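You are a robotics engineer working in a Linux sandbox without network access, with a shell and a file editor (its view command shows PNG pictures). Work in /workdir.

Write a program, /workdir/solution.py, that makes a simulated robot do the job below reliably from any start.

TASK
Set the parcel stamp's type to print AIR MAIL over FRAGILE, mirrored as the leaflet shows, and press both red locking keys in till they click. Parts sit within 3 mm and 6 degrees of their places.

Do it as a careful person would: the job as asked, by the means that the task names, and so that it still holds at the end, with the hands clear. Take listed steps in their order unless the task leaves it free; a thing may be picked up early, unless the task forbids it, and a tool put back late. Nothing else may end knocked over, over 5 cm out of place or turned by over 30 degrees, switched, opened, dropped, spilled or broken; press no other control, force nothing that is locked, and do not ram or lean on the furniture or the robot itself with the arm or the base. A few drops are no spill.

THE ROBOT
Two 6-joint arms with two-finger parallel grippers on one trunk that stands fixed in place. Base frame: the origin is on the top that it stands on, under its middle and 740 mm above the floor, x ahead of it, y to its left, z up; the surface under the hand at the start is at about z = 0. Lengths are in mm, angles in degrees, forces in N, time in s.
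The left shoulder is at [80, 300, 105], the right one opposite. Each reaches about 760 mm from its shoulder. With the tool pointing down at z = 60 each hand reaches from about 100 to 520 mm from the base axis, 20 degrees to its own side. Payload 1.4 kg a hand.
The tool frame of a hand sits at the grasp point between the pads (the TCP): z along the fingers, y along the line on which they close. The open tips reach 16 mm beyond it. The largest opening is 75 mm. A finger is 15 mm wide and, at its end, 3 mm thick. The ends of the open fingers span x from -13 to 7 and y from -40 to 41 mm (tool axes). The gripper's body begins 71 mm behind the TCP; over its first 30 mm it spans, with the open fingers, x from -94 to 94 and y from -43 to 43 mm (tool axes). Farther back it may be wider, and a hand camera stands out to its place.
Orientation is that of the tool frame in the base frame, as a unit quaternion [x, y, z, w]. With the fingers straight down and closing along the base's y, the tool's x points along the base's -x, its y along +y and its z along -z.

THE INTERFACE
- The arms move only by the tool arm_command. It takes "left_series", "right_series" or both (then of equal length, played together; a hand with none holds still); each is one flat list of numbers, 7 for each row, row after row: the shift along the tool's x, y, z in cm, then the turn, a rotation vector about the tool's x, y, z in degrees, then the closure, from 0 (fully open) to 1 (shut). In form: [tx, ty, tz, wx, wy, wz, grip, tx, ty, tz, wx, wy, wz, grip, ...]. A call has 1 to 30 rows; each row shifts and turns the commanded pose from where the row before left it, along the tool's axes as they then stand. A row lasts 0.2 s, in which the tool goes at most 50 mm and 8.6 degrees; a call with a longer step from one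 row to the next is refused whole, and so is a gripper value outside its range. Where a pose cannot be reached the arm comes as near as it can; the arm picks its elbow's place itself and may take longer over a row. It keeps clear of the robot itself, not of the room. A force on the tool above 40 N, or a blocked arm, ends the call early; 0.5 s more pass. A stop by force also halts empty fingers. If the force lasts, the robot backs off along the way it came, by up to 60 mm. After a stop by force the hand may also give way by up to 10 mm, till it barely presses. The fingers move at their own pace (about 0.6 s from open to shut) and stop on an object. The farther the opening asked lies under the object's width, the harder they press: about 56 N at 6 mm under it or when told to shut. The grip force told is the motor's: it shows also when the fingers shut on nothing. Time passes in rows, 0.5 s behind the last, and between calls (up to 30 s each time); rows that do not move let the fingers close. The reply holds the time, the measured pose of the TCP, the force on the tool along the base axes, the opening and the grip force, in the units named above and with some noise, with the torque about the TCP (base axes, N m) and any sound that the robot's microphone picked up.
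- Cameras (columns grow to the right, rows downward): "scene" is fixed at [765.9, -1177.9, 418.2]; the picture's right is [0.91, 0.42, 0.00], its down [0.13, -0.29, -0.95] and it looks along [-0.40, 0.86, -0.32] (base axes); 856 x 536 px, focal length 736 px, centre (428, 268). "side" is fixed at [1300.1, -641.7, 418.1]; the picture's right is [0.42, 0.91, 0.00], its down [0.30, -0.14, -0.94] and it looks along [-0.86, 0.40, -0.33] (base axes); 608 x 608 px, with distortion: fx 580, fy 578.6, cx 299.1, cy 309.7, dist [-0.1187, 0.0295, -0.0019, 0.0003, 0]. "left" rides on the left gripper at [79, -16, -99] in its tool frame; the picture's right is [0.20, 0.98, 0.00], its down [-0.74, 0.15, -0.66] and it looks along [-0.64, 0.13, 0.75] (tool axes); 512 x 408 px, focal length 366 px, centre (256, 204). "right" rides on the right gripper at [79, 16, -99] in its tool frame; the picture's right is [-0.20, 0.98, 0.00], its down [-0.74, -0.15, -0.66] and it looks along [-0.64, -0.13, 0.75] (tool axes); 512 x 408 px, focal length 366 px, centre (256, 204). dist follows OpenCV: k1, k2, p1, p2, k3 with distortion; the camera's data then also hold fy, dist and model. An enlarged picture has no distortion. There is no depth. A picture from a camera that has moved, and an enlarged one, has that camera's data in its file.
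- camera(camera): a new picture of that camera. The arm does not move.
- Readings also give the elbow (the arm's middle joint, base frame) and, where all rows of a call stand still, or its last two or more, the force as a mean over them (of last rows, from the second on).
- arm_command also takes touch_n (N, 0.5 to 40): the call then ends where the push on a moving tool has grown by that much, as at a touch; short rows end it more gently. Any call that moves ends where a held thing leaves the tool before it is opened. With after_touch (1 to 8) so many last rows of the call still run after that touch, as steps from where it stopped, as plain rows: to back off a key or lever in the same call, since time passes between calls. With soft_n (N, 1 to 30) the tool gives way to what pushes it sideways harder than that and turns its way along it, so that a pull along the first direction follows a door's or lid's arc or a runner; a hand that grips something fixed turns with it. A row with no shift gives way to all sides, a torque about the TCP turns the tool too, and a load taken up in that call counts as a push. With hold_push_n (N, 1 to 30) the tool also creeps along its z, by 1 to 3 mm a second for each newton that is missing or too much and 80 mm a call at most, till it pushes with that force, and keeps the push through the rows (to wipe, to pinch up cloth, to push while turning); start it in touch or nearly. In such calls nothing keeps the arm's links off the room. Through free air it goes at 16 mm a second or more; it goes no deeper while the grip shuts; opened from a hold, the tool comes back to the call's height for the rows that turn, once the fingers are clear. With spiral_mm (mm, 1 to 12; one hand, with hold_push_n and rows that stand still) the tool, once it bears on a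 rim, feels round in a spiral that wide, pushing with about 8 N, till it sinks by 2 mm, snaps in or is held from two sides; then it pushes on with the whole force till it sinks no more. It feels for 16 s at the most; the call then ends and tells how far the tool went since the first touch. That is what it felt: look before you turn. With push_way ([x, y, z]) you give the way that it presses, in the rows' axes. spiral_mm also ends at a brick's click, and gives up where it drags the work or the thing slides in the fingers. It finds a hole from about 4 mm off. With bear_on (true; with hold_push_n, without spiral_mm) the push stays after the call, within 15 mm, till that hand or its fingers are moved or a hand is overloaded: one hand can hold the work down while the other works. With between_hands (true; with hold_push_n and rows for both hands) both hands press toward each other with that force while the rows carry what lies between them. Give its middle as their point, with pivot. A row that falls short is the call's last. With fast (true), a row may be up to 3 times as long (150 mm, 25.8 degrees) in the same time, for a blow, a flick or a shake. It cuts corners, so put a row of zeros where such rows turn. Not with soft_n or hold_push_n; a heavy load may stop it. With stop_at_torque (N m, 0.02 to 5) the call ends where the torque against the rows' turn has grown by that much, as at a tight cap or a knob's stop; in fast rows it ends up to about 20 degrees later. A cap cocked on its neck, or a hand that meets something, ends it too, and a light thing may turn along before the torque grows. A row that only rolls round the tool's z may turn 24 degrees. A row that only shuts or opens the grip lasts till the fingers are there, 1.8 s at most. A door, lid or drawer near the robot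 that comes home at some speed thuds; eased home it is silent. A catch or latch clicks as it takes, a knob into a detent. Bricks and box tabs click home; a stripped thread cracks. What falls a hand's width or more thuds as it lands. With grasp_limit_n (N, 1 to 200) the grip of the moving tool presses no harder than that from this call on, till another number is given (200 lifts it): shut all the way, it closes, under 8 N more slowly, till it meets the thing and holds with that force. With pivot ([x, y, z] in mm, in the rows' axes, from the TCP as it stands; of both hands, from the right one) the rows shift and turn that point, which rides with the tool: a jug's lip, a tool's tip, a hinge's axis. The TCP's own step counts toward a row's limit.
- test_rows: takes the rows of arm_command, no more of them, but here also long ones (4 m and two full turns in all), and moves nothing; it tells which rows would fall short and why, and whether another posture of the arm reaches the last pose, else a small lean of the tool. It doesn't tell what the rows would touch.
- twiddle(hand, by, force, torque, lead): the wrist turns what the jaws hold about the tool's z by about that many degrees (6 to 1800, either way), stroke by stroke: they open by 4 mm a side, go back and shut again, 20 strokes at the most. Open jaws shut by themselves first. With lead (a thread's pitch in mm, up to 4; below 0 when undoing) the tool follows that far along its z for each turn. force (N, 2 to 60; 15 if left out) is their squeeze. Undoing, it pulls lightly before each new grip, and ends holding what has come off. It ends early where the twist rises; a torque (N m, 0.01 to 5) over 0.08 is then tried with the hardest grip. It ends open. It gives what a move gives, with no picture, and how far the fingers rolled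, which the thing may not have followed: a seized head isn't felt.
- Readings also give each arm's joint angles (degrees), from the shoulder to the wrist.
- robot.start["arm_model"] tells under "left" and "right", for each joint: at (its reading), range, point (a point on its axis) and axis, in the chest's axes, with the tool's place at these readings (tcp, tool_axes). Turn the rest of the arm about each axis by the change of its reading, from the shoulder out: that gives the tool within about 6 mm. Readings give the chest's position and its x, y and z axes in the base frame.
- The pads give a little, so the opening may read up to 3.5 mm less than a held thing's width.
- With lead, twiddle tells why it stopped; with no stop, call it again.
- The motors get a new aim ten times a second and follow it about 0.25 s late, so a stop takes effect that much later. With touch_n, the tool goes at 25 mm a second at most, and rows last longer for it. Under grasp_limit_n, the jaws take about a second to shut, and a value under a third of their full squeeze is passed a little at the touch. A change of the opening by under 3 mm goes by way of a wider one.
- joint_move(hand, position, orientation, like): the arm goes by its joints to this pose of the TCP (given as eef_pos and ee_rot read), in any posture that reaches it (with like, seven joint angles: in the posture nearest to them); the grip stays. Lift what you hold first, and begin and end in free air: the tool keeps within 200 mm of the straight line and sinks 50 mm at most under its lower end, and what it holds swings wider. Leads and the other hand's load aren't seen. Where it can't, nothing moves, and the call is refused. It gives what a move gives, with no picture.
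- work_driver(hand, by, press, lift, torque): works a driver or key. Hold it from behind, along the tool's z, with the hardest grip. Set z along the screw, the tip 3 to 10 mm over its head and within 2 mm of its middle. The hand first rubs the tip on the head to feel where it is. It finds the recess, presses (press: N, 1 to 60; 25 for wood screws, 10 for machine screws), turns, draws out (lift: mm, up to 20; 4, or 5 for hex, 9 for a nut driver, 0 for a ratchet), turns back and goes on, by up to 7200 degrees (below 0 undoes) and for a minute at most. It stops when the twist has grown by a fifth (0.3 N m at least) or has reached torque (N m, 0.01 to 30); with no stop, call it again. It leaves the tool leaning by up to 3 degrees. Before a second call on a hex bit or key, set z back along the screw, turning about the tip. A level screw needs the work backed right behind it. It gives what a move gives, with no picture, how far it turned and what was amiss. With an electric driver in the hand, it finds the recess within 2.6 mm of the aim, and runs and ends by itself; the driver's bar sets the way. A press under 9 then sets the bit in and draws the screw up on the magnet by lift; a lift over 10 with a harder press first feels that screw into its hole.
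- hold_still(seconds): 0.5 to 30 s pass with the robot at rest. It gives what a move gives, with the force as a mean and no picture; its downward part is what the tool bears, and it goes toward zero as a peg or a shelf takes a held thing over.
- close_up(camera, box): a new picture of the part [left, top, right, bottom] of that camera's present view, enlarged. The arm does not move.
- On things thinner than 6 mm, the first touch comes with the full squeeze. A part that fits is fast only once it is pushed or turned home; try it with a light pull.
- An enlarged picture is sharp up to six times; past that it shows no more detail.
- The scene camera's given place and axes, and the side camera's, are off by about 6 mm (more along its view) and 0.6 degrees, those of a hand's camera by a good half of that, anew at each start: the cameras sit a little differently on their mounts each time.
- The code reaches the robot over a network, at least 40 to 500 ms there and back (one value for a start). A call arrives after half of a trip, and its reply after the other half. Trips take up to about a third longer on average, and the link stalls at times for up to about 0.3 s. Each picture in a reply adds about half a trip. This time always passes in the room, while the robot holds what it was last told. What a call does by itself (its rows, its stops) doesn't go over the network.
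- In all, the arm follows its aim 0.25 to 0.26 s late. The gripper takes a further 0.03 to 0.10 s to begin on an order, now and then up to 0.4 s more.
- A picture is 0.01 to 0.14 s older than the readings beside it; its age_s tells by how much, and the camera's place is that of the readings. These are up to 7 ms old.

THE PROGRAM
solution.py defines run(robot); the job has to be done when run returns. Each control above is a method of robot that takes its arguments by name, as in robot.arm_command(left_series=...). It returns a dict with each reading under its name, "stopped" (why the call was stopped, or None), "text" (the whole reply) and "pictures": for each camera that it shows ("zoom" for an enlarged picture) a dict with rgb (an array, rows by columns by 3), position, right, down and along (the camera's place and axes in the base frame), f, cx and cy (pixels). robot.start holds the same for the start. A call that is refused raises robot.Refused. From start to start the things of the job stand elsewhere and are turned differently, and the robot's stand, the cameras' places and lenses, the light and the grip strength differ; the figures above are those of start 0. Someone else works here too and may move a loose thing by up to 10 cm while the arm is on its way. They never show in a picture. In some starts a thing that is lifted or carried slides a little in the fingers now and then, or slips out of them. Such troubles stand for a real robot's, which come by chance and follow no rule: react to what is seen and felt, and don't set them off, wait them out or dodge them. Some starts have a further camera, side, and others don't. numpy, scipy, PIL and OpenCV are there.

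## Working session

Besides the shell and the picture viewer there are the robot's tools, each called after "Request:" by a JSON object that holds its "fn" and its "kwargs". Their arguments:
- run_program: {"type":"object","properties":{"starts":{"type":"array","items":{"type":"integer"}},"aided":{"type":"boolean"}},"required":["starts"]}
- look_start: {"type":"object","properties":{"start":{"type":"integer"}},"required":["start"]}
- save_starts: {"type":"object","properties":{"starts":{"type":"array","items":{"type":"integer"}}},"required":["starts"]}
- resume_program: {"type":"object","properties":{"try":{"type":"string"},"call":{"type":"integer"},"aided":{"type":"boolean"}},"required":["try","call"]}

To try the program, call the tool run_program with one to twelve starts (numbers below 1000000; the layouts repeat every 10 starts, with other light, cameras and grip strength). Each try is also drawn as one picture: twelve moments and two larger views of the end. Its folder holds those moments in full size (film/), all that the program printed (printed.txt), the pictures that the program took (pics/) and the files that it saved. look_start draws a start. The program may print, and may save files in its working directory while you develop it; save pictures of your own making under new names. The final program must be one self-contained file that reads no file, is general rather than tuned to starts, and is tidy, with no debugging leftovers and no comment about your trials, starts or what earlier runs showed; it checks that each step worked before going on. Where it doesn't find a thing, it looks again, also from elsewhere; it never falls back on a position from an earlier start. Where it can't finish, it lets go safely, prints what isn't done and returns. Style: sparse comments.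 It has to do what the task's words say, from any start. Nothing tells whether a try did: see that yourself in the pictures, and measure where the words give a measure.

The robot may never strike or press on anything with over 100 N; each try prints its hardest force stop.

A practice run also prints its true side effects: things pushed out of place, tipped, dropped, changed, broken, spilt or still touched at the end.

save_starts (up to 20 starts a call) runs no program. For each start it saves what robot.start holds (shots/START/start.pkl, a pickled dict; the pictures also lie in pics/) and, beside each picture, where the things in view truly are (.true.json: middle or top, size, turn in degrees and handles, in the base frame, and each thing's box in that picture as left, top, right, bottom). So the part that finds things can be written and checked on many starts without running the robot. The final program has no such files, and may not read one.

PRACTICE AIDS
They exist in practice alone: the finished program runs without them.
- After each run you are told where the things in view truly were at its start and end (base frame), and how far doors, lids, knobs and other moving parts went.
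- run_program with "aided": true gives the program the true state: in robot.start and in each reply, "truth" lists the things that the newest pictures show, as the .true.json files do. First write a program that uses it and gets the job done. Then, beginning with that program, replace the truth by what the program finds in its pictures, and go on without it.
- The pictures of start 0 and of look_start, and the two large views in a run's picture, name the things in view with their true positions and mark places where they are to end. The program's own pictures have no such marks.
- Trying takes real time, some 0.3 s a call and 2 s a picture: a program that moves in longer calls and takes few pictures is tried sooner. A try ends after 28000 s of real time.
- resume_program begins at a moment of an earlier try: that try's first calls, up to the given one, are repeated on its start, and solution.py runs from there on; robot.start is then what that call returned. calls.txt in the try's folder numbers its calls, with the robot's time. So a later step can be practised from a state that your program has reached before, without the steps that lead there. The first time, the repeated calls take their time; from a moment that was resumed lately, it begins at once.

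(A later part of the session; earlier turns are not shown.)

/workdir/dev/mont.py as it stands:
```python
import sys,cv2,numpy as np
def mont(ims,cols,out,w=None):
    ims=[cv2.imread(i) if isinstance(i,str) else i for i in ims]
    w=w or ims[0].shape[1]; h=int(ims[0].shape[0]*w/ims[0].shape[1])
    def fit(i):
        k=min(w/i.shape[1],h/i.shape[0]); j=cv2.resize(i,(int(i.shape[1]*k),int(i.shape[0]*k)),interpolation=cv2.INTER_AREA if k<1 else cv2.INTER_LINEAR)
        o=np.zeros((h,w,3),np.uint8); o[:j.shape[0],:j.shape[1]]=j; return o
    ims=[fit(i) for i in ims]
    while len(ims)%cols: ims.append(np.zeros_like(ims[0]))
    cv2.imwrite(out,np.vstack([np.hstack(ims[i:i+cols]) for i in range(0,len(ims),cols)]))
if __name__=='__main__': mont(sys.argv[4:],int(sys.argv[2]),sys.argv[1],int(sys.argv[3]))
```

```bash
cd /workdir/src; cat p6*.py p7*.py p8*.py
```

```text
# ---------------------------------------------------------------- keeping clear of things

def hand_balls(opening):
    """Balls (x, y, z, radius) in the tool's frame that stand for the hand."""
    balls = []
    for z in (16, 12, 8, 4, 0, -5, -10, -16, -23, -30, -37, -44, -51):
        back = np.interp(z, (-51, -46, -35, 16), (-94, -70, -52, -4))
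        thick = np.interp(z, (-45, -15, 0, 16), (25, 10, 6, 3))
        for x in np.linspace(back, 7, 4 if z > -10 else 6):
            balls += [(x, side * (opening / 2 + out), z, 0) for side in (-1, 1) for out in (0, thick)]
    wide = max(43, opening / 2 + 28)
    balls += [(x, y, -72, 12) for x in np.linspace(-85, -2, 6) for y in np.linspace(9 - wide, wide - 9, 6)]
    balls += [(-44, 0, z, 31) for z in (-100, -125)] + [(86, 17, -109, 19)]
    balls += [(x, x / 5, -112, 9) for x in (0, 15, 30, 45, 60)]
    return np.array(balls, float)


def arm_balls(points, axes):
    elbow, knuckle, wrist = points[2:5]
    balls = [(*(elbow + t * (knuckle - elbow)), 48) for t in np.linspace(0, 1, 7)]
    return np.array(balls + [(*(wrist - d * axes[4]), 38) for d in (-10, 20, 50)])


class Boxes:
    """Things in the way, each as (pose, low corner, high corner)."""

    def __init__(self, boxes):
        self.boxes = boxes
        frames = np.array([inv(T @ pose(p=np.add(lo, hi) / 2)) for T, lo, hi in boxes])
        self.turns, self.shifts = frames[:, :3, :3].transpose(0, 2, 1), frames[:, None, :3, 3]
        self.halves = np.array([np.subtract(hi, lo) / 2 for _, lo, hi in boxes])[:, None]

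    def distance(self, points):
        beyond = abs(points @ self.turns + self.shifts) - self.halves
        return (norm(np.maximum(beyond, 0), axis=2) + np.minimum(beyond.max(2), 0)).min(0)

    def screens(self, eye, points):
        """Which of the points are hidden from the eye."""
        start = eye[None] @ self.turns + self.shifts
        way = points @ self.turns + self.shifts - start + 1e-9
        a, b = (-self.halves - start) / way, (self.halves - start) / way
        enter, leave = np.minimum(a, b).max(2), np.maximum(a, b).min(2)
        return ((enter < leave) & (enter < 1) & (leave > 0)).any(0)

    def clearance(self, q, balls):
        """The room left at these joint angles, in mm; the bulky parts must keep 4 mm more than the fingertips."""
        T, points, axes = chain(q)
        hand = np.c_[apply(T, balls[:, :3]), balls[:, 3] + np.interp(balls[:, 2], (-50, -10), (4, 0))]
        every = np.vstack([hand, arm_balls(points, axes)])
        upper_arm = points[1] + np.outer(np.linspace(0, 1, 9), points[2] - points[1])
        own = (norm(hand[:, None, :3] - upper_arm, axis=2).min(1) - hand[:, 3]).min() - 35
        return min(own, (np.minimum(self.distance(every[:, :3]), every[:, 2]) - every[:, 3]).min())


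def robot_boxes():
    boxes = [(shift(), (-51, -51, 0), (51, 51, 45)), (pose(ry(-13)), (-24, -24, 0), (24, 24, 480)),
             (shift(60, 300), (-70, -110, 60), (70, 280, 450))]
    for side in (-300, 300):
        boxes += [(shift(60, side), (-36, -100, 0), (36, 100, 20)), (shift(60, side), (-38, -38, 0), (38, 38, 75))]
    return boxes


def leaflet_boxes(T, half=LEAFLET_HALF):
    return [(T @ pose(rx(LEAFLET_LEAN)), (-half - 3, -2, -8), (half + 3, LEAFLET_HEIGHT + 5, 3)),
            (T, (-.75 * half, 65, 0), (.75 * half, 200, 110))]


def joint_steps(a, b, mm=40, degrees=7.5):
    """Joint angles from a to b, so close together that the tool can go from each to the next in one row."""
    count = max(1, math.ceil(abs(b - a).max() / degrees))
    while True:
        steps = np.linspace(a, b, count + 1)
        poses = [fk(q) for q in steps]
        worst = (np.array([gap(A, B) for A, B in zip(poses, poses[1:])]) / (mm, degrees)).max()
        if worst <= 1:
            return list(steps[1:])
        count = math.ceil(count * worst)


def line_steps(A, B, mm=40, degrees=7.5):
    distance, angle = gap(A, B)
    move, count = twist(A, B), max(1, math.ceil(max(distance / mm, angle / degrees) - 1e-6))
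    return [pose(rot(move[3:] * t) @ A[:3, :3], A[:3, 3] + move[:3] * t) for t in np.arange(1, count + 1) / count]


# ---------------------------------------------------------------- moving and looking

class Setback(Exception):
    """A step went wrong; the job may go on after a new look."""


class Arm:
    """The right arm. All poses are true ones, as far as the calibration knows."""

    def __init__(self, robot):
        self.robot = robot
        self.note(robot.start)
        self.calibration = Calibration(inv(self.told) @ camera_pose(robot.start["pictures"]["right"]))
        self.aim, self.closure, self.sounds = self.told, 0., []

    def note(self, reply):
        self.told = pose(Rotation.from_quat(reply["right_ee_rot"]).as_matrix(), reply["right_eef_pos"])
        self.opening, self.force = reply["right_opening"], np.array(reply["right_wrist_force"])

    @property
    def T(self):
        return self.calibration.true(self.told)

    @property
    def goal(self):
        return self.calibration.true(self.aim)

    def slack(self, T):
        """Degrees left to the nearest joint limit at a pose."""
        q = ik(T)
        told = q - self.calibration.offsets
        return min((told - LOW).min(), (HIGH - told).min(), q[2] - LOW[2])

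    def play(self, poses, **options):
        """Runs through the poses, one to a row; gives the reason if the robot stopped early."""
        aims = [fk(ik(T) - self.calibration.offsets) for T in poses]
        aims = [step for A, B in zip([self.aim] + aims, aims) for step in line_steps(A, B, 49, 8.5)]
        for first in range(0, len(aims), 30):
            rows = []
            for aim in aims[first:first + 30]:
                step, self.aim = inv(self.aim) @ aim, aim
                rows += [*(step[:3, 3] / 10), *rotvec(step), self.closure]
            reply = self.robot.arm_command(right_series=[float(x) for x in rows], **options)
            self.note(reply)
            self.reply = reply
            self.sounds += [line for line in reply["text"].lower().splitlines() if "click" in line]
            if reply["stopped"]:
                self.aim = self.told
                return reply["stopped"]
        return None

    def line(self, T, mm=40, **options):
        return self.play(line_steps(self.goal, T, mm) + [T], **options)

    def nudge(self, T, **options):
        """Moves by what is missing to a pose, which makes up for the joints' friction and sag."""
        return self.line(T @ inv(self.T) @ self.goal, **options)

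    def settle(self, T, within=.5, tries=3):
        for _ in range(tries):
            if max(gap(self.T, T)) < within or self.nudge(T):
                break

    def wait(self, seconds):
        self.note(self.robot.hold_still(seconds=seconds))

    def steady(self):
        """Waits while the arm may still swing; a stretched one does so for long."""
        if ik(self.T)[2] < 55:
            self.wait(2)

    def set_jaws(self, opening):
        """The opening for the rows to come."""
        self.closure = min(1, max(0, 1 - opening / FULL_OPENING))

    def jaws(self, opening):
        self.set_jaws(opening)
        self.play([self.goal] * 2)

    def park_left(self):
        start = self.robot.start
        T = pose(Rotation.from_quat(start["left_ee_rot"]).as_matrix(), np.add(start["left_eef_pos"], (0, -600, 0)))
        path = [T] + line_steps(T, polar(0, 170, 150, -5)) + [polar(a, 170, 150, -5) for a in range(8, 89, 8)]
        steps = [inv(A) @ B for A, B in zip(path, path[1:])]
        self.robot.arm_command(left_series=[float(x) for D in steps for x in (*(D[:3, 3] / 10), *rotvec(D), 0)])

    def look(self, box=None):
        reply = self.robot.camera(camera="right") if box is None else self.robot.close_up(camera="right", box=box)
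        view = self.locate(View(reply["pictures"]["right" if box is None else "zoom"], self.opening))
        if box is None and self.opening > 70:
            self.open_view = view
        return view

    def locate(self, view):
        view.T = self.calibration.camera(view)
        view.hand = view.T @ inv(self.calibration.mount)
        view.free = np.ones_like(view.free)
        margin = view.f / 366 * (3 if self.calibration.x.any() else 14)
        for hull in finger_hulls(view.opening) + [corners((-94, -43, -84), (7, 43, -64))]:
            view.hide(apply(view.hand, hull), margin)
        return view

    def imagine(self, T):
        """The frame of the wide picture that the open hand would take at a pose."""
        view = copy.copy(self.open_view)
        view.T = T @ self.calibration.mount
        return view

    def zoom(self, point, span):
        """An enlarged picture, `span` mm high, around a point."""
        view = self.imagine(self.T)
        size = np.array(view.free.shape[::-1])
        half = size * min(.5, max(1 / 12, span * view.scale(point) / size[1] / 2))
        middle = np.clip(view.project(point) + .5, half, size - half)
        return self.look([float(x) for x in np.clip(np.r_[middle - half, middle + half], 0, np.tile(size, 2))])


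# ---------------------------------------------------------------- what stands where

GAZE = np.array([-.39, -.08, .917])  # a line of sight, in the tool's axes, that passes well clear of the fingers
TRAY_TOP, CELL = 9, 12


class Scene:
    """Finds the stamp, the leaflet and the loose parts, and takes the arm safely among them."""

    def __init__(self, arm):
        self.arm = arm
        self.stamp = self.white = self.held = None
        self.leaflet, self.parts, self.trays = [], [], []
        self.rows = [[] for _ in CHANNELS]  # the parts that are set, in the stamp's frame
        self.rng = np.random.default_rng(0)
        self.cells = np.moveaxis(np.mgrid[0:860:CELL, -1090:490:CELL, 0:1], 0, -1)[:, :, 0].astype(float)
        self.green = np.zeros(self.cells.shape[:2])
        self.spots = self.cells[::2, ::2].reshape(-1, 3) + (0, 0, 12)
        self.spots = self.spots[norm(self.spots - BASE, axis=1) < 790]
        self.unseen = np.ones(len(self.spots), bool)

    def fixtures(self):
        stamp = [] if self.stamp is None else [(self.stamp, *box) for box in STAMP_BOXES]
        return robot_boxes() + stamp + self.leaflet + [part.box() for part in self.set_parts()]

    def set_parts(self):
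        return [part.at(self.stamp @ part.T) for row in self.rows for part in row]

    def obstacles(self, but=None):
        return Boxes(self.fixtures() + self.trays + [part.box() for part in self.parts if part is not but])

    def route(self, goal):
        """Joint angles that lead to a pose through free air, or None."""
        boxes, balls = self.obstacles(), hand_balls(max(self.arm.opening, 30))
        if self.held is not None:
            balls = np.vstack([balls, (*self.held.T[:3, 3], 17)])
        ends = ik(self.arm.goal), ik(goal)

        def room(q):
            return np.array([boxes.clearance(q, balls), (apply(fk(q), balls[:, :3])[:, 2] - balls[:, 3]).min() - 20])

        tight = [(room(q) - 1.5, fk(q)[:3, 3]) for q in ends]

        def free(a, b):
            for q in joint_steps(a, b, 15, 5):
                if (room(q) < np.min([least + norm(fk(q)[:3, 3] - end) / 5 for least, end in tight], 0).clip(max=22)).any():
                    return False
            return True

        def exits(q):
            T = fk(q)
            azimuth, radius = q[0], norm(T[:2, 3] - BASE[:2])
            raised = [shift(z=max(30, height - T[2, 3])) @ T for height in (90, 150)] + [T @ shift(z=-80)]
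            drawn_in = [polar(azimuth, min(radius, r), z, tilt, q[5]) for r, z, tilt in ((420, 200, 25), (280, 170, 5))]
            first = [ik(U) for U in raised if self.arm.slack(U) > 1]
            second = [ik(U) for U in drawn_in if self.arm.slack(U) > 1]
            return [[q]] + [[q, a] for a in first + second] + [[q, a, b] for a in first for b in second]

        ways = [a + b[::-1] for a in exits(ends[0]) for b in exits(ends[1])]
        ways.sort(key=lambda way: abs(np.diff(way, axis=0)).max(1).sum() + 10 * len(way))
        known = {}
        for way in ways:
            legs = {(a.tobytes(), b.tobytes()): (a, b) for a, b in zip(way, way[1:])}
            if all(known.get(name, True) for name in legs) and all(
                    known[name] if name in known else known.setdefault(name, free(*leg)) for name, leg in legs.items()):
                return [q for leg in legs.values() for q in joint_steps(*leg)]
        return None

    def travel(self, goal, opening=None):
        way = self.route(goal)
        if way is None:
            raise Setback("no free way")
        if opening is not None:
            self.arm.set_jaws(opening)
        stopped = self.arm.play([fk(q) for q in way] + [goal])
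        if stopped:
            raise Setback(stopped)

    def facing(self, target, R, distance):
        """The tool's pose, turned as R, in which the camera has a point in good sight."""
        return pose(R, target - R @ (self.arm.calibration.mount[:3, 3] + distance * GAZE))

    def roomy(self, T, boxes, room=25):
        return self.arm.slack(T) > 2.5 and boxes.clearance(ik(T), hand_balls(FULL_OPENING)) > room

    def find_stamp(self):
        """A first fit of the stamp, as the uncalibrated arm sees it."""
        views = []
        for azimuth, radius in ((10, 270), (10, 170), (40, 230), (-25, 230), (70, 230), (-55, 230)):
            self.travel(polar(azimuth, radius, 190 if radius > 200 else 150, 12 if radius > 200 else 0))
            views.append(self.arm.look())
            self.white = table_colour(views)
            patch = wood_patch(views[-1], self.white)
            if len(patch) < 1500:
                continue
            target = np.median(views[-1].on_level(patch, STAMP_TOP), 0)
            for tilt, roll in ((8, 0), (16, -35), (16, 35), (24, 0)):
                T = self.facing(target, polar(heading(target - BASE), 0, 0, tilt, roll)[:3, :3], 215 + 2 * tilt)
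                if norm(T[:2, 3] - BASE[:2]) > 370 or not self.roomy(T, self.obstacles()):
                    continue
                self.travel(T)
                view = self.arm.look()
                patch = wood_patch(view, self.white)
                if len(patch) < 1500:
                    break
                target, turn = np.median(view.on_level(patch, STAMP_TOP), 0), grain_heading(view, patch)
                fit = search_stamp(view, [pose(rz(turn + 90 * k), target) for k in range(4)], 42)
                if fully_seen(fit) and stamp_merit(fit) > 1.1 * stamp_merit(search_stamp(view, [fit.T @ pose(rz(180))], 0)):
                    return fit
        raise Setback("the stamp is not in sight")

    def calibrate(self):
        arm, fits, views = self.arm, [self.find_stamp()], []
        self.stamp, _ = arm.calibration.solve(fits)
        behind = pose(rz(heading(self.stamp[:3, 3] - BASE) - 90), (*self.stamp[:2, 3], 0))
        self.leaflet = leaflet_boxes(behind @ shift(y=110), 500)
        boxes, postures = self.obstacles(), []
        for _ in range(4000):
            R = rz(heading(self.stamp[:3, 3] - BASE)) @ rot(self.rng.uniform(-1, 1, 3) * (35, 35, 0)) @ DOWN
            R = R @ rz(self.rng.uniform(-100, 100))
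            T = self.facing(self.stamp[:3, 3], R, self.rng.uniform(215, 330))
            if (R @ GAZE)[2] < -.7 and T[2, 3] > 125 and self.roomy(T, boxes, 35):
                postures.append(ik(T))
            if len(postures) == 300:
                break
        used = [ik(arm.T)]
        while len(fits) < 14 and len(used) < min(24, len(postures)):
            spread = norm((np.array(postures)[:, None] - used) * (1, 1, 1, 1, 1, .35), axis=2).min(1)
            used.append(postures[spread.argmax()])
            try:
                self.travel(fk(used[-1]))
            except Setback:
                continue
            views.append(arm.look())
            fit = search_stamp(views[-1], [self.stamp], 30 if len(fits) < 5 else 12)
            if fully_seen(fit):
                fits.append(fit)
                self.stamp, _ = arm.calibration.solve(fits)
        if len(fits) < 6:
            raise Setback("the stamp cannot be measured")
        self.stamp, misfits = arm.calibration.solve(fits)
        fits = [fit for fit, misfit in zip(fits, misfits) if misfit < 2.5 * np.median(misfits)]
        self.stamp, _ = arm.calibration.solve(fits, finger_tips(views))
        return views

    def find_leaflet(self, views):
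        for azimuth in (20, 50, -10, 80):
            self.travel(polar(azimuth, min(300, norm(self.stamp[:2, 3] - BASE[:2]) + 30), 260, 30))
            views = views + [self.arm.look()]
        views = [self.arm.locate(view) for view in views]
        for view in views:
            for box in STAMP_BOXES:
                view.hide(apply(self.stamp, corners(*box)), 4)
        self.white = table_colour(views)
        T, share = search_leaflet(views[-4:], self.stamp)
        if share > .45:
            self.leaflet = leaflet_boxes(T)
        return T, share

    def in_sight(self, view, points, boxes):
        """Which points a view shows near enough, from a fair angle, and unhidden."""
        ray = points - view.eye
        slope = -ray[:, 2] / norm(ray, axis=1)
        good = (norm(ray, axis=1) < 560) & (slope > .45) & (slope < .94) & (ray @ view.T[:3, 2] > 50)
        for offset in ((14, 0, 0), (-14, 0, 0), (0, 14, 0), (0, -14, 0)):
            if good.any():
                good[good] = view.sees(points[good] + view.T[:3, :3] @ offset)
        good[good] = ~boxes.screens(view.eye, points[good])
        return good

    def note_trays(self, view, boxes):
        red, _, bright = view.tint(self.white)
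        points = self.cells.reshape(-1, 3) + (0, 0, TRAY_TOP - 2)
        seen = self.in_sight(view, points, boxes)
        green = sample(((red < -.06) & (bright < -.25)).astype(np.float32), view.project(points[seen]))
        self.green.reshape(-1)[seen] += 2 * green - .7
        mask = cv2.morphologyEx((self.green > 0).astype(np.uint8), cv2.MORPH_CLOSE, np.ones((3, 3)))
        count, labels = cv2.connectedComponents(mask)
        self.trays = []
        for cells in (self.cells[labels == i] for i in range(1, count)):
            (x, y), size, turn = cv2.minAreaRect(cells[:, :2].astype(np.float32))
            if len(cells) > 12 and max(size) < 420:
                half = np.array(size) / 2 + CELL / 3
                self.trays.append((pose(rz(turn), (x, y, 0)), (*-half, 0), (*half, TRAY_TOP - 1)))

    def level_at(self, point):
        return TRAY_TOP if self.trays and Boxes(self.trays).distance(np.array([(*point[:2], 4)]))[0] < -3.9 else 0

    def close_up(self, point, but=None):
        """An enlarged picture of a point, with what is known to stand before it masked."""
        near = self.arm.zoom(point, 75)
        around = point + corners((-8, -8, -5), (8, 8, 8))
        for T, lo, hi in self.obstacles(but).boxes:
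            if norm(T[:3, 3] - point) > 15 and hi[2] > TRAY_TOP - 1 or T is self.stamp:
                if Boxes([(T, lo, hi)]).screens(near.eye, around).any():
                    near.hide(apply(T, corners(lo, hi)))
        return near

    def record(self, reading):
        """Enters a reading as the part known at that place, or as a new one."""
        alike = [part for part in self.parts if (part.kind == KEY) == (reading.kind == KEY)
                 and norm(part.place - reading.place) < (15 if part.kind != reading.kind or not part.kind else 18)]
        if not alike:
            self.parts.append(reading)
            return reading
        part = min(alike, key=lambda part: norm(part.place - reading.place))
        part.adopt(reading)
        return part

    def observe(self, view):
        """Brings the trays and the loose parts up to date with a wide picture."""
        boxes = Boxes(self.fixtures())
        self.note_trays(view, boxes)
        self.unseen &= ~self.in_sight(view, self.spots, boxes)
        for is_key, colour in enumerate(part_colours(view, self.white)):
            fresh = (colour > .5).astype(np.uint8) & view.free
            for part in [part for part in self.parts if (part.kind == KEY) == is_key]:
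                scale = view.scale(part.place)
                if (fresh & view.outline(part.corners(), 7 * scale)).sum() < 8 * scale ** 2:
                    if self.in_sight(view, part.place[None], self.obstacles(part))[0]:
                        self.lose(part)
            tried = []
            for _ in range(14):
                for part in self.parts + self.set_parts():
                    fresh &= 1 - view.outline(part.corners(), 6 * view.scale(part.place))
                seeds = [seed for seed in self.seeds(view, fresh, boxes) if all(norm(seed - t) > 8 for t in tried)]
                if not seeds:
                    break
                tried.append(seeds[0])
                reading = read_part(self.close_up(seeds[0]), self.white, seeds[0], self.level_at(seeds[0]), is_key, 16)
                if reading:
                    self.record(reading)

    def seeds(self, view, mask, boxes):
        """Where patches of a part's colour and size lie, nearest first."""
        _, _, stats, middles = cv2.connectedComponentsWithStats(cv2.morphologyEx(mask, cv2.MORPH_OPEN, np.ones((2, 2))))
        found = []
        for (_, _, width, height, area), middle in zip(stats[1:], middles[1:]):
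            seed = view.on_level(middle, self.level_at(view.on_level(middle, 16)) + 10)
            scale, inside = view.scale(seed), (middle > 8).all() and (middle < np.array(mask.shape[::-1]) - 8).all()
            if (inside and area > 35 * scale ** 2 and max(width, height) < 85 * scale and norm(seed - view.eye) < 600
                    and norm(seed - BASE) < 830 and seed[0] > -10 and not boxes.screens(view.eye, seed[None])[0]):
                found.append(seed)
        return sorted(found, key=lambda seed: norm(seed - view.eye))

    def lose(self, part, reach=135):
        """Forgets a part, and that the table around it has been searched."""
        if part in self.parts:
            self.parts.remove(part)
        self.unseen |= norm((self.spots - part.place)[:, :2], axis=1) < reach

    def viewpoints(self, targets, nearest, farthest, count=160):
        """Safe poses, drawn at random, that have one of the targets in the picture."""
        boxes, found = self.obstacles(), []
        for _ in range(8 * count):
            target = targets[self.rng.integers(len(targets))]
            R = polar(heading(target - BASE), 0, 0, *self.rng.uniform((-25, -110), (55, 110)))[:3, :3]
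            R = rot(np.r_[target[:2] - BASE[:2], 0] / norm(target[:2] - BASE[:2]) * self.rng.uniform(-35, 35)) @ R
            T = self.facing(target, R, self.rng.uniform(nearest, farthest))
            if T[2, 3] > 70 and norm(T[:2, 3] - BASE[:2]) < 560 and ik(T)[2] > 45 and self.roomy(T, boxes):
                found.append(T)
                if len(found) == count:
                    break
        return found

    def visit(self, poses, worth):
        """Goes to the pose whose picture would be worth most; False if none is worth anything."""
        here = ik(self.arm.goal)
        rated = [(worth(self.arm.imagine(T)) / (1 + abs(ik(T) - here).max() / 300), T) for T in poses]
        for value, T in sorted(rated, key=lambda r: -r[0])[:5]:
            if value > 0 and self.route(T):
                self.travel(T, FULL_OPENING)
                return True
        return False

    def search(self, least=0.):
        """Looks at more of the table, near the stamp first; False if no view would add so many spots."""
        boxes = Boxes(self.fixtures())
        spots = self.spots[self.unseen & (boxes.distance(self.spots) > 6)]
        weights = np.exp(-(norm(spots - self.stamp[:3, 3], axis=1) / 400) ** 2)
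        if not len(spots):
            return False
        poses = self.viewpoints(self.rng.choice(spots, 200, p=weights / weights.sum()), 220, 480)
        if not self.visit(poses, lambda view: weights @ self.in_sight(view, spots, boxes) - least):
            return False
        self.observe(self.arm.look())
        return True

    def reread(self, part):
        """Measures a part anew; False if it is not there."""
        near = self.close_up(part.place, part)
        reading = read_part(near, self.white, part.place, max(0, part.bottom), part.kind == KEY)
        if reading is None or norm(reading.place - part.place) > 25:
            return False
        others = [other for other in self.parts if other is not part and norm(other.place - reading.place) < 10]
        if others:
            return False
        part.adopt(reading)
        return True

    def inspect(self, part):
        """Looks for a block's letter on the faces not seen yet; False if no view shows more."""
        boxes, faces = self.obstacles(part), part.unseen_faces()
        normals = np.array([side * part.T[:3, axis] for axis, side in faces]).reshape(-1, 3)

        def worth(view):
            way = (view.eye - part.place) / norm(view.eye - part.place)
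            clear = way[2] > .35 and not boxes.screens(view.eye, part.place + corners((-7, -7, -4), (7, 7, 8))).any()
            return clear * (normals @ way - .42).clip(0, .25).sum()

        if not (normals[:, 2] > -.5).any() or not self.visit(self.viewpoints([part.place], 190, 400, 300), worth):
            return False
        if not self.reread(part):
            self.lose(part)
        return True
```

```bash
cd /workdir/src; cat p91*.py p92*.py; cd ../dev; cat build.py dbg.py watch.py lib.py pics.py
```

```text
# ---------------------------------------------------------------- picking up and putting down

TIP = np.array([1.5, 0, 16])  # the middle of the fingertips' end
UP = np.array([0., 0, 1])
HOVER = 45
FLIPS = ((50, -33), (42, -33), (48, -25), (36, -33))  # pitch on the camera's side, and on the other


def level(v):
    return np.r_[v[:2], 0] / norm(v[:2])


def squared(R):
    """The nearest turn that leaves one axis upright."""
    axis = abs(R[2]).argmax()
    up = R[:, axis] * np.sign(R[2, axis])
    lean = np.cross(up, UP)
    return rot(lean / max(norm(lean), 1e-9) * math.degrees(math.asin(norm(lean)))) @ R


class Grasp:
    """The hand on a resting part. A positive pitch lowers the camera; `release` is the pitch for letting go."""

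    def __init__(self, part, closing, pitch, forward=0., rise=0., release=None, final=False):
        self.part, self.pitch, self.final = part, pitch, final
        self.release = pitch if release is None else release
        self.closing = level(closing)
        R = np.column_stack([np.cross(self.closing, -UP), self.closing, -UP])
        tip = part.place + forward * R[:, 0] + rise * UP
        R = R @ ry(-pitch)
        self.T = pose(R, tip - R @ TIP)
        self.way = (UP - R[:, 2]) / norm(UP - R[:, 2])
        self.width = part.size[abs(self.closing @ part.T[:3, :3]).argmax()]

    def above(self, distance=HOVER):
        return shift(*self.way * distance) @ self.T

    def hold(self):
        """The part's pose in the tool's frame."""
        return inv(self.T) @ self.part.T


def setting_grasps(part):
    """Grasps that leave the part's foot free for the channel, and its side free for its neighbour."""
    for T in part.frames():
        for pitch in (20, 12, 28, 4, 36) if T[2, 2] > .9 else ():
            s, c = math.sin(math.radians(pitch)), math.cos(math.radians(pitch))
            heel = 5.5 * c + 11 * (1 - s) * math.tan(math.radians(43.3 - pitch))
            yield Grasp(part.at(T), T[:3, 1], pitch, max(0, heel - part.size[0] / 2), 10.5 + 5.5 * s - part.size[2] / 2,
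                        final=True)


def turning_grasps(part):
    """Grasps from which the part can be tipped so that its face comes nearer to the top."""
    for T in part.frames():
        if T[2, 2] > .5:
            return
    for T in part.frames():
        faces = [T[:3, 2]] if T[2, 2] > -.5 else [side * T[:3, axis] for axis in (0, 1) for side in (-1, 1)]
        for face, (low, high) in itertools.product(faces, FLIPS):
            yield Grasp(part, np.cross(-UP, face), low, release=high)
            yield Grasp(part, np.cross(UP, face), high, release=low)


def carrying_grasps(part):
    for axis, side in itertools.product(range(3), (-1, 1)):
        if abs(part.T[2, axis]) < .5:
            for pitch in (10, 25, -5, -20, 38, 46, 52, 56):
                for forward, rise in ((0, 1), (4, 3), (-4, 2), (6, 6))[:4 if pitch > 30 else 3]:
                    yield Grasp(part, side * part.T[:3, axis], pitch, forward, rise, min(pitch, max(pitch - 15, 25)))


class Hand:
    """Gets a part into the grip that suits its place, turning it on the table as often as that takes."""

    def __init__(self, scene):
        self.scene, self.arm = scene, scene.arm
        self.table = [(0, 0), BASE[:2], scene.stamp[:2, 3]]
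        self.give = []

    def ease(self, poses, boxes, opening):
        """From 0 to 2, by the room and the joints' play left in these poses; 0 if one of them cannot be taken."""
        slack = min(self.arm.slack(T) for T in poses)
        if slack < 1:
            return 0
        balls = hand_balls(opening)
        room = min(boxes.clearance(ik(T), balls) for T in poses)
        return 0 if room < 1 else min(slack, 15) / 15 + min(room, 5) / 5

    def rate(self, grasp, boxes, slot):
        grasp.ease = 0
        for play in (16, 10, 5):
            ease = self.ease([grasp.T, grasp.above(15), grasp.above()], boxes, grasp.width + play) * (.7 + .3 * play / 16)
            if ease > grasp.ease:
                grasp.ease, grasp.opening = ease, grasp.width + play
            if not ease and self.arm.slack(grasp.T) < 1 or ease > 1.6:
                break
        if grasp.ease and grasp.final:
            T = slot @ inv(grasp.hold())
            grasp.ease = min(grasp.ease, .6 + (self.ease([T, shift(z=35) @ T], boxes, 26) or -.6))
        return grasp.ease

    def useful_grasps(self, part):
        return list(turning_grasps(part)) or (list(setting_grasps(part)) if part.kind else [])

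    def plan(self, part, slot):
        """The best grasp, and where to let go unless it is the final one."""
        boxes, here = self.scene.obstacles(part), ik(self.arm.goal)

        def merit(grasp):
            usual = 20 if grasp.final else grasp.release
            tipped = 0 if grasp.final or abs(grasp.pitch - grasp.release) < 45 else abs(grasp.pitch - grasp.release) / 80
            return grasp.ease + tipped - abs(grasp.pitch - usual) / 80 * grasp.final - abs(ik(grasp.T) - here).max() / 400

        for grasps in (self.useful_grasps(part), carrying_grasps(part)):
            for grasp in sorted((g for g in grasps if self.rate(g, boxes, slot)), key=merit, reverse=True)[:6]:
                grasp.rest = None if grasp.final else self.resting_place(grasp, boxes, slot)
                if grasp.final or grasp.rest is not None:
                    return grasp
        return None

    def free_spots(self, boxes, near):
        """Places of bare table, the handiest first."""
        scene = self.scene
        self.table += [part.place[:2] for part in scene.parts if part.kind]
        hull = cv2.convexHull(np.array(self.table, np.float32))
        self.table = list(hull[:, 0])
        spots = scene.spots[~scene.unseen & (norm(scene.spots - BASE, axis=1) < 540)]
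        spots = np.array([spot for spot in spots if cv2.pointPolygonTest(hull, tuple(spot[:2]), True) > 10] + [near])
        room, radius = boxes.distance(spots * (1, 1, 0) + (0, 0, 5)), norm(spots[:, :2] - BASE[:2], axis=1)
        cost = norm(spots - near, axis=1) / 250 + (70 - room).clip(0) / 25 + (abs(radius - 320) / 120) ** 2
        chosen = []
        for spot in spots[np.argsort(cost)][room[np.argsort(cost)] > 32]:
            if all(norm(spot - other) > 55 for other in chosen):
                chosen.append(spot)
        return chosen[:14]

    def resting_place(self, grasp, boxes, slot):
        """The tool's pose for putting a part down so that the next grasp is an easy one."""
        hold, best = grasp.hold(), (0, None)
        tipped = grasp.T[:3, :3] @ ry(grasp.pitch - grasp.release)
        for spot in self.free_spots(boxes, grasp.part.place):
            for turn in range(0, 360, 15):
                T = self.over_table(pose(rz(turn) @ tipped, spot - rz(turn) @ tipped @ hold[:3, 3]), grasp.part.at(hold))
                ease = self.ease([T, shift(z=HOVER) @ T], boxes, grasp.width + 12)
                if ease <= best[0]:
                    continue
                after = grasp.part.at(pose(squared((T @ hold)[:3, :3]), (T @ hold)[:3, 3]))
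                after.T[2, 3] -= after.bottom
                if after.kind is None and after.T[2, 2] > -.5:
                    after.kind = BLANK
                ease = min(ease, max(self.rate(g, boxes, slot) for g in self.useful_grasps(after)[::2]))
                best = max(best, (ease - abs(wrap(turn)) / 2000, T), key=lambda b: b[0])
            if best[0] > 1.6:
                break
        return best[1]

    @staticmethod
    def over_table(T, held):
        """The pose at which a held part just touches the table."""
        return shift(z=-apply(T @ held.T, corners(-held.size / 2, held.size / 2))[:, 2].min()) @ T

    def follow(self, grasp, part):
        """The same grasp on a part that has been measured anew."""
        frame = min(part.frames(), key=lambda T: gap(T, grasp.part.T)[1])
        if gap(frame, grasp.part.T)[1] > 15 or part.kind != grasp.part.kind:
            raise Setback("the part does not lie as it seemed")
        turn = wrap(heading(frame[:3, :3] @ grasp.part.T[:3, :3].T @ grasp.closing) - heading(grasp.closing))
        move = pose(rz(turn), frame[:3, 3]) @ shift(*-grasp.part.place)
        grasp.T, grasp.part, grasp.closing = move @ grasp.T, part.at(frame), rz(turn) @ grasp.closing

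    def approach(self, part, slot):
        """Hovers over a part till the plan for it holds in a close look."""
        scene, looked = self.scene, False
        for _ in range(5):
            grasp = self.plan(part, slot)
            if grasp is None:
                return None
            grasp.part = grasp.part.at(grasp.part.T)
            distance, angle = gap(self.arm.goal, grasp.above())
            if looked and distance < 14 and angle < 12:
                return grasp
            scene.travel(grasp.above(), grasp.opening)
            self.arm.steady()
            if not scene.reread(part):
                scene.lose(part)
                scene.observe(self.arm.look())
                raise Setback("the part is not where it was")
            for other in scene.parts:
                if other is not part and norm(other.place - part.place) < 50:
                    scene.reread(other)
            scene.observe(self.arm.look())
            looked = True
        raise Setback("no grasp holds")

    def take(self, grasp, part):
        arm, scene = self.arm, self.scene
        arm.set_jaws(grasp.opening)
        stopped = arm.line(grasp.above(30), 20) or arm.line(grasp.above(9), 12)
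        arm.steady()
        try:
            if stopped or not scene.reread(part):
                raise Setback(stopped or "the part is not between the fingers")
            self.follow(grasp, part)
        except Setback:
            arm.line(grasp.above())
            raise
        arm.settle(grasp.T, .8)
        hold = inv(arm.T) @ grasp.part.T
        arm.jaws(0)
        across = abs(hold[1, :3]).argmax()
        lean = np.cross(hold[:3, across] * np.sign(hold[1, across]), (0, 1, 0))
        part.T = pose(rot(np.degrees(lean)) @ hold[:3, :3], hold[:3, 3] * (1, 0, 1))
        if not -3.5 < arm.opening - grasp.width < 2.5:
            part.T = grasp.part.T
            arm.jaws(grasp.opening)
            arm.line(grasp.above())
            raise Setback("the fingers missed the part")
        scene.parts.remove(part)
        scene.held = part
        arm.line(grasp.above(), 20)
        self.check_hold()

    def feel_hold(self):
        if self.arm.opening < 8:
            self.scene.held = None
            self.scene.unseen[:] = True
            raise Setback("the part slipped out")

    def check_hold(self, view=None):
        """Measures how the held part sits."""
        arm, part = self.arm, self.scene.held
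        self.feel_hold()
        view = view or arm.zoom(apply(arm.T, part.place), 52)
        T, quality = fit_held(view, self.scene.white, part)
        if quality > 1:
            part.T = T
        return quality

    def put_down(self, T):
        arm, scene = self.arm, self.scene
        scene.travel(shift(z=25) @ T)
        self.check_hold()
        part = scene.held
        T = self.over_table(T, part)
        arm.line(shift(z=-1) @ T, 10)
        self.let_go(arm.opening + 12)
        part.T = pose(squared(part.T[:3, :3]), part.place)
        part.T[2, 3] -= part.bottom
        scene.parts.append(part)

    def let_go(self, opening):
        arm, part = self.arm, self.scene.held
        part.T, self.scene.held = arm.T @ part.T, None
        arm.jaws(opening)
        way = UP - arm.goal[:3, 2]
        arm.line(shift(*way / norm(way) * HOVER) @ arm.goal, 20)

    def fetch(self, part, slot):
        """One pick: True if the part is now held as it is to be set."""
        grasp = self.approach(part, slot)
        if grasp is None:
            raise Setback("no grasp")
        self.take(grasp, part)
        if not grasp.final:
            self.put_down(grasp.rest)
        return grasp.final


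# ---------------------------------------------------------------- setting the type

TEXT = ([*"AIR", BLANK, *"MAIL"], [*"FRAGILE"])  # each row from the end at the stamp's +x, then its key
TYPE_PITCH = 16.22
GIVE = .1  # mm that the arm bends, unread, for each newton


def slot_of(row, index):
    """A part's place in the stamp's frame."""
    middle, half = CHANNELS[row]
    if index == len(TEXT[row]):
        return shift(KEY_SIZE[0] / 2 + .6 - half, middle, KEY_SIZE[2] / 2 - CHANNEL_DEPTH)
    return shift(half - TYPE_PITCH * (index + .5) - .1, middle, TYPE_SIZE[2] / 2 - CHANNEL_DEPTH)


class Setter:
    """Sets a held part in its channel. Places are in the stamp's frame, as the last close look showed it."""

    def __init__(self, hand):
        self.hand, self.scene, self.arm = hand, hand.scene, hand.arm
        self.stamp = self.scene.stamp

    def held_at(self):
        return inv(self.stamp) @ self.arm.T @ self.scene.held.T

    def tool_for(self, T):
        return self.stamp @ T @ inv(self.scene.held.T)

    def measure(self, slot):
        """A close look at the stamp around a slot."""
        scene = self.scene
        view = self.arm.zoom(apply(scene.stamp, (slot[0, 3] - 12, slot[1, 3] / 3, 0)), 115)
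        bare = copy.copy(view)
        for part in scene.set_parts() + scene.parts + ([scene.held.at(view.hand @ scene.held.T)] if scene.held else []):
            bare.hide(part.corners(), 2 * view.scale(scene.stamp[:3, 3]))
        fit = fit_rails(bare, scene.stamp)
        if fit.quality() < .5:
            raise Setback("the stamp is not where it was")
        self.stamp = fit.T
        scene.stamp = pose(rz(heading(fit.T[:, 0])), fit.T[:3, 3])
        self.quality = fit.quality()
        return view

    def standing(self, view, part):
        """Where a picture shows a part that stands in a channel, and how well that explains it."""
        colour, lettered, found = part_colours(view, self.scene.white)[part.kind == KEY], part.kind in STROKES, []
        for x in (0, -3, 3):
            fit = fit_cuboid(view, colour, self.stamp @ shift(x) @ part.T, part.size, lettered,
                             (4, .6, .1, .3, .5, .6), self.stamp[:3, :3])
            found.append((fit.quality(), inv(self.stamp) @ fit.T))
        quality, T = max(found, key=lambda f: f[0])
        return T, quality

    def press(self, T, clear):
        """Lowers the part onto a place from `clear` mm above it; gives the height at which it bears."""
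        arm = self.arm
        above = self.tool_for(shift(z=clear) @ T)
        arm.line(shift(z=above[2, 3] - arm.T[2, 3]) @ arm.goal, 6)
        arm.settle(above, .6, 4)
        self.hand.feel_hold()
        arm.nudge(self.tool_for(shift(z=-3) @ T), mm=3)
        self.hand.feel_hold()
        return self.held_at()[2, 3] + GIVE * max(0, arm.force[2])

    def seat(self, T, offsets, rail=None):
        """Tries a place and others close by till the part goes down between the rails."""
        heights = {}
        clear = CHANNEL_DEPTH + 4
        for offset in offsets:
            heights[offset] = self.press(shift(*offset) @ T, clear)
            best = min(heights, key=heights.get)
            if heights[best] < max(T[2, 3] + 3.5, max(*heights.values(), rail or 0) - 4):
                if best == offset or self.press(shift(*best) @ T, clear) < heights[best] + 2:
                    return
        raise Setback("the part does not go into the channel")

    def hover(self, T, slot):
        hand, scene = self.hand, self.scene
        self.stamp = scene.stamp
        scene.travel(self.tool_for(shift(z=CHANNEL_DEPTH + 22) @ T))
        hand.feel_hold()
        self.arm.line(self.tool_for(shift(z=CHANNEL_DEPTH + 7) @ T), 8)
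        hand.feel_hold()
        hand.check_hold(self.measure(slot))

    def slide(self, x):
        """Eases the seated part along the channel."""
        for _ in range(4):
            at = self.held_at()
            if abs(x - at[0, 3]) < .5:
                break
            self.arm.line(shift(*self.stamp[:3, 0] * np.clip(x - at[0, 3], -7, 7)) @ self.arm.goal, 3)

    def unload(self):
        lag = self.arm.T[2, 3] - self.arm.goal[2, 3]
        self.arm.line(shift(z=max(0, lag - 1)) @ self.arm.goal, 3)

    def set_block(self, row):
        scene, index = self.scene, len(self.scene.rows[row])
        slot, part = slot_of(row, index), scene.held
        self.hover(shift(-5) @ slot, slot)
        self.seat(shift(-5) @ slot, [(0, y) for y in (0, -1.8, 1.8, -3.5, 3.5)])
        self.unload()
        self.slide(slot[0, 3])
        if index == len(TEXT[row]) - 1:
            T, quality = self.standing(self.measure(slot), part.at(slot))
            if quality > .6:
                self.slide(self.held_at()[0, 3] + slot[0, 3] - T[0, 3])
        self.release(row, slot)

    def release(self, row, slot):
        scene, part = self.scene, self.scene.held
        self.arm.jaws(26)
        scene.held, part.T = None, slot
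        scene.rows[row].append(part)
        self.arm.line(shift(z=30) @ self.arm.goal, 12)
        T, quality = self.standing(self.measure(slot), part)
        part.T = T
        return T[:3, 3] - slot[:3, 3], quality

    def set_key(self, row):
        arm, scene = self.arm, self.scene
        slot, key = slot_of(row, len(TEXT[row])), scene.held
        beside = shift(-5) @ slot
        self.hover(beside, slot)
        rail = self.press(shift(z=CHANNEL_DEPTH - 2) @ beside, 6)
        sight = apply(inv(arm.T), arm.imagine(arm.T).eye) - key.place
        error = np.clip(rail - slot[2, 3] - CHANNEL_DEPTH, -5, 5)
        key.T = shift(*-sight * error / (arm.T[2, :3] @ sight)) @ key.T
        heard = len(arm.sounds)
        self.seat(slot, [(x, y) for x in (0, 1, 2) for y in (0, -1.8, 1.8)], rail - error)
        for _ in range(4):
            if len(arm.sounds) > heard or arm.line(shift(z=-3) @ arm.goal, 3):
                break
        self.unload()
        self.release(row, slot)
        return len(arm.sounds) > heard
import sys,glob,base64
args=sys.argv[1:]; ck=[a for a in args if a.endswith('.z')]
parts=sorted(glob.glob('/workdir/src/p[0-9]*.py'))+['/workdir/dev/'+a for a in args if a not in ck]
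s=''.join(open(p).read() for p in parts)
if ck: s+='\nSTATE="%s"\n'%base64.b64encode(open(ck[0],'rb').read()).decode()
compile(s,'solution.py','exec'); open('/workdir/solution.py','w').write(s)


import pickle,time
class Dbg:
    LOG=[]; tag=None; t0=0; truth={}
def note(*a):
    print(f'[{len(Dbg.LOG)} c{Dbg.calls} {time.process_time()-Dbg.t0:.0f}s]',*[np.round(x,2) if isinstance(x,(np.ndarray,float,np.floating)) else x for x in a])
class Spy:
    def __init__(s,robot): s.r=robot; s.start=robot.start; s.Refused=robot.Refused; Dbg.calls=0; Dbg.t0=time.process_time()
    def __getattr__(s,k):
        f=getattr(s.r,k)
        def g(**kw):
            Dbg.calls+=1; r=f(**kw)
            if r.get('truth'): Dbg.truth=r['truth']
            return r
        return g
_look=Arm.look
def _lk(s,box=None):
    v=_look(s,box); Dbg.LOG.append(dict(T=v.T,told=v.told,open=v.opening,tag=Dbg.tag,hand=v.hand,call=Dbg.calls)); return v
Arm.look=_lk
def pdesc(p):
    up=abs(p.T[2,:3]).argmax()
    return f"{p.kind}@{p.place.round().astype(int).tolist()} {'xyz'[up]}{'+' if p.T[2,up]>0 else '-'} yaw{heading(p.T[:,0 if up else 1]):.0f}"
def dump(sc,name='log.pkl'):
    arm=sc.arm
    pickle.dump(dict(log=Dbg.LOG,white=sc.white,stamp=sc.stamp,leaflet=sc.leaflet,x=arm.calibration.x,mount=arm.calibration.mount,trays=sc.trays,green=sc.green,unseen=sc.unseen,parts=[(p.kind,p.T,p.bare) for p in sc.parts]),open(name,'wb'))
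import io,base64,zlib
class _P(pickle.Pickler):
    def persistent_id(s,o):
        if isinstance(o,Spy): return 'robot'
        if isinstance(o,type) and globals().get(o.__name__) is o and o.__module__==Spy.__module__: return o.__name__
        if isinstance(o,np.ndarray) and o.ndim==3 and o.shape[:2]==(408,512): return 'none'
def checkpoint(obj):
    f=io.BytesIO(); _P(f,4).dump((obj,Dbg.calls)); open(f'ck_{Dbg.calls:04d}.z','wb').write(zlib.compress(f.getvalue()))
def restore(robot):
    class U(pickle.Unpickler):
        def persistent_load(s,n): return robot if n=='robot' else None if n=='none' else globals()[n]
    obj,Dbg.calls=U(io.BytesIO(zlib.decompress(base64.b64decode(STATE)))).load(); return obj
STATE=None
def watch(cls,name,fmt=None):
    f=getattr(cls,name)
    def g(s,*a,**k):
        try: r=f(s,*a,**k)
        except Setback as e: note('!',name,e); raise
        note(name,*(fmt(s,r,*a,**k) if fmt else [r])); return r
    setattr(cls,name,g)
watch(Scene,'reread',lambda s,r,p:(r,pdesc(p),round(p.bottom,1)))
watch(Hand,'plan',lambda s,g,p,*a:(p.kind,g and f'final={g.final} p{g.pitch}>{g.release} o{g.opening:.0f} e{g.ease:.1f}'))
watch(Hand,'check_hold',lambda s,q,*a:(q,s.arm.opening,s.scene.held.place.round(1),np.degrees(np.arcsin((s.arm.T@s.scene.held.T)[2,:3].clip(-1,1))).round()))
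watch(Setter,'press',lambda s,h,T,c:(T[:2,3].round(1),'h',h,s.held_at()[:2,3].round(1),'F',s.arm.force[2]))
watch(Setter,'measure',lambda s,v,*a:(s.quality,s.stamp[:3,3].round(1),heading(s.stamp[:,0])))
watch(Setter,'slide',lambda s,r,x:(x,s.held_at()[:3,3].round(1)))
watch(Setter,'standing',lambda s,r,v,p:(p.kind,(r[0][:3,3]-p.place).round(1),rotvec(r[0]).round(),r[1]))
watch(Setter,'set_key',lambda s,r,*a:(r,s.arm.sounds))
import glob,pickle,json,sys,time,os
for _f in sorted(glob.glob('/workdir/src/p[0-9]*.py')): exec(compile(open(_f).read(),_f,'exec'))
from util import load,dataset
from mont import mont
np.set_printoptions(precision=2,suppress=True,linewidth=170)
def rgb(v): return np.clip(np.exp(v.log)-10,0,255).astype(np.uint8)
def show(v,T,S,col=(0,255,0),im=None,k=1):
    im=cv2.resize(rgb(v),None,fx=k,fy=k,interpolation=cv2.INTER_CUBIC) if im is None else im
    for a,b,*_ in S:
        P=apply(T,[a,b])
        if ((P-v.eye)@v.T[:3,2]).min()<10: continue
        p,q=(v.project(P)+.5)*k-.5
        if max(abs(p).max(),abs(q).max())<1e4: cv2.line(im,tuple((p*16).astype(int)),tuple((q*16).astype(int)),col,1,cv2.LINE_AA,4)
    return im
def box_lines(sz):
    h=np.array(sz)/2; S=[]
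    for i in range(3):
        for u in (-1,1):
            for v in (-1,1): S.append([np.roll([-1,u,v],i)*h,np.roll([1,u,v],i)*h])
    return np.array(S)
def out(ims,cols,w=None,name='a'): mont([np.ascontiguousarray(i[:,:,::-1]) for i in ims],cols,f'/workdir/v/{name}.png',w)
def mask_hand(v,cal,grow=4):
    T=v.T@inv(cal.mount)
    for h in finger_hulls(v.opening)+[corners((-94,-43,-84),(7,43,-64))]: v.hide(apply(T,h),grow)
def loadrun(run):
    L=pickle.load(open(run+'/log.pkl','rb')); F=[f for f in sorted(glob.glob(run+'/pics/*.png')) if '/000_' not in f]
    assert len(F)==len(L['log']),(len(F),len(L['log']))
    for e,f in zip(L['log'],F): e['file']=f
    return L
def mkview(e,T=None):
    v=View(load(e['file']),e['open']); v.T=e['T'] if T is None else T; v.hand=v.T@inv(e['T'])@e['hand']
    for hull in finger_hulls(v.opening)+[corners((-94,-43,-84),(7,43,-64))]: v.hide(apply(v.hand,hull),3*v.f/366)
    return v
import sys,glob,cv2
from mont import mont
run=sys.argv[1]; F=[f for f in sorted(glob.glob(f'/workdir/runs/{run}*/pics/*.png')) if '/000_' not in f]
idx=[]
for a in sys.argv[2].split(','):
    idx+=list(range(int(a.split(':')[0]),int(a.split(':')[1])+1)) if ':' in a else [int(a)]
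ims=[]
for i in idx:
    im=cv2.imread(F[i-1 if i>0 else i]); cv2.putText(im,str(i),(4,22),0,.8,(0,0,255),2); ims.append(im)
cols=int(sys.argv[3]) if len(sys.argv)>3 else 3
mont(ims,cols,'/workdir/v/a.png',int(sys.argv[4]) if len(sys.argv)>4 else None)
```

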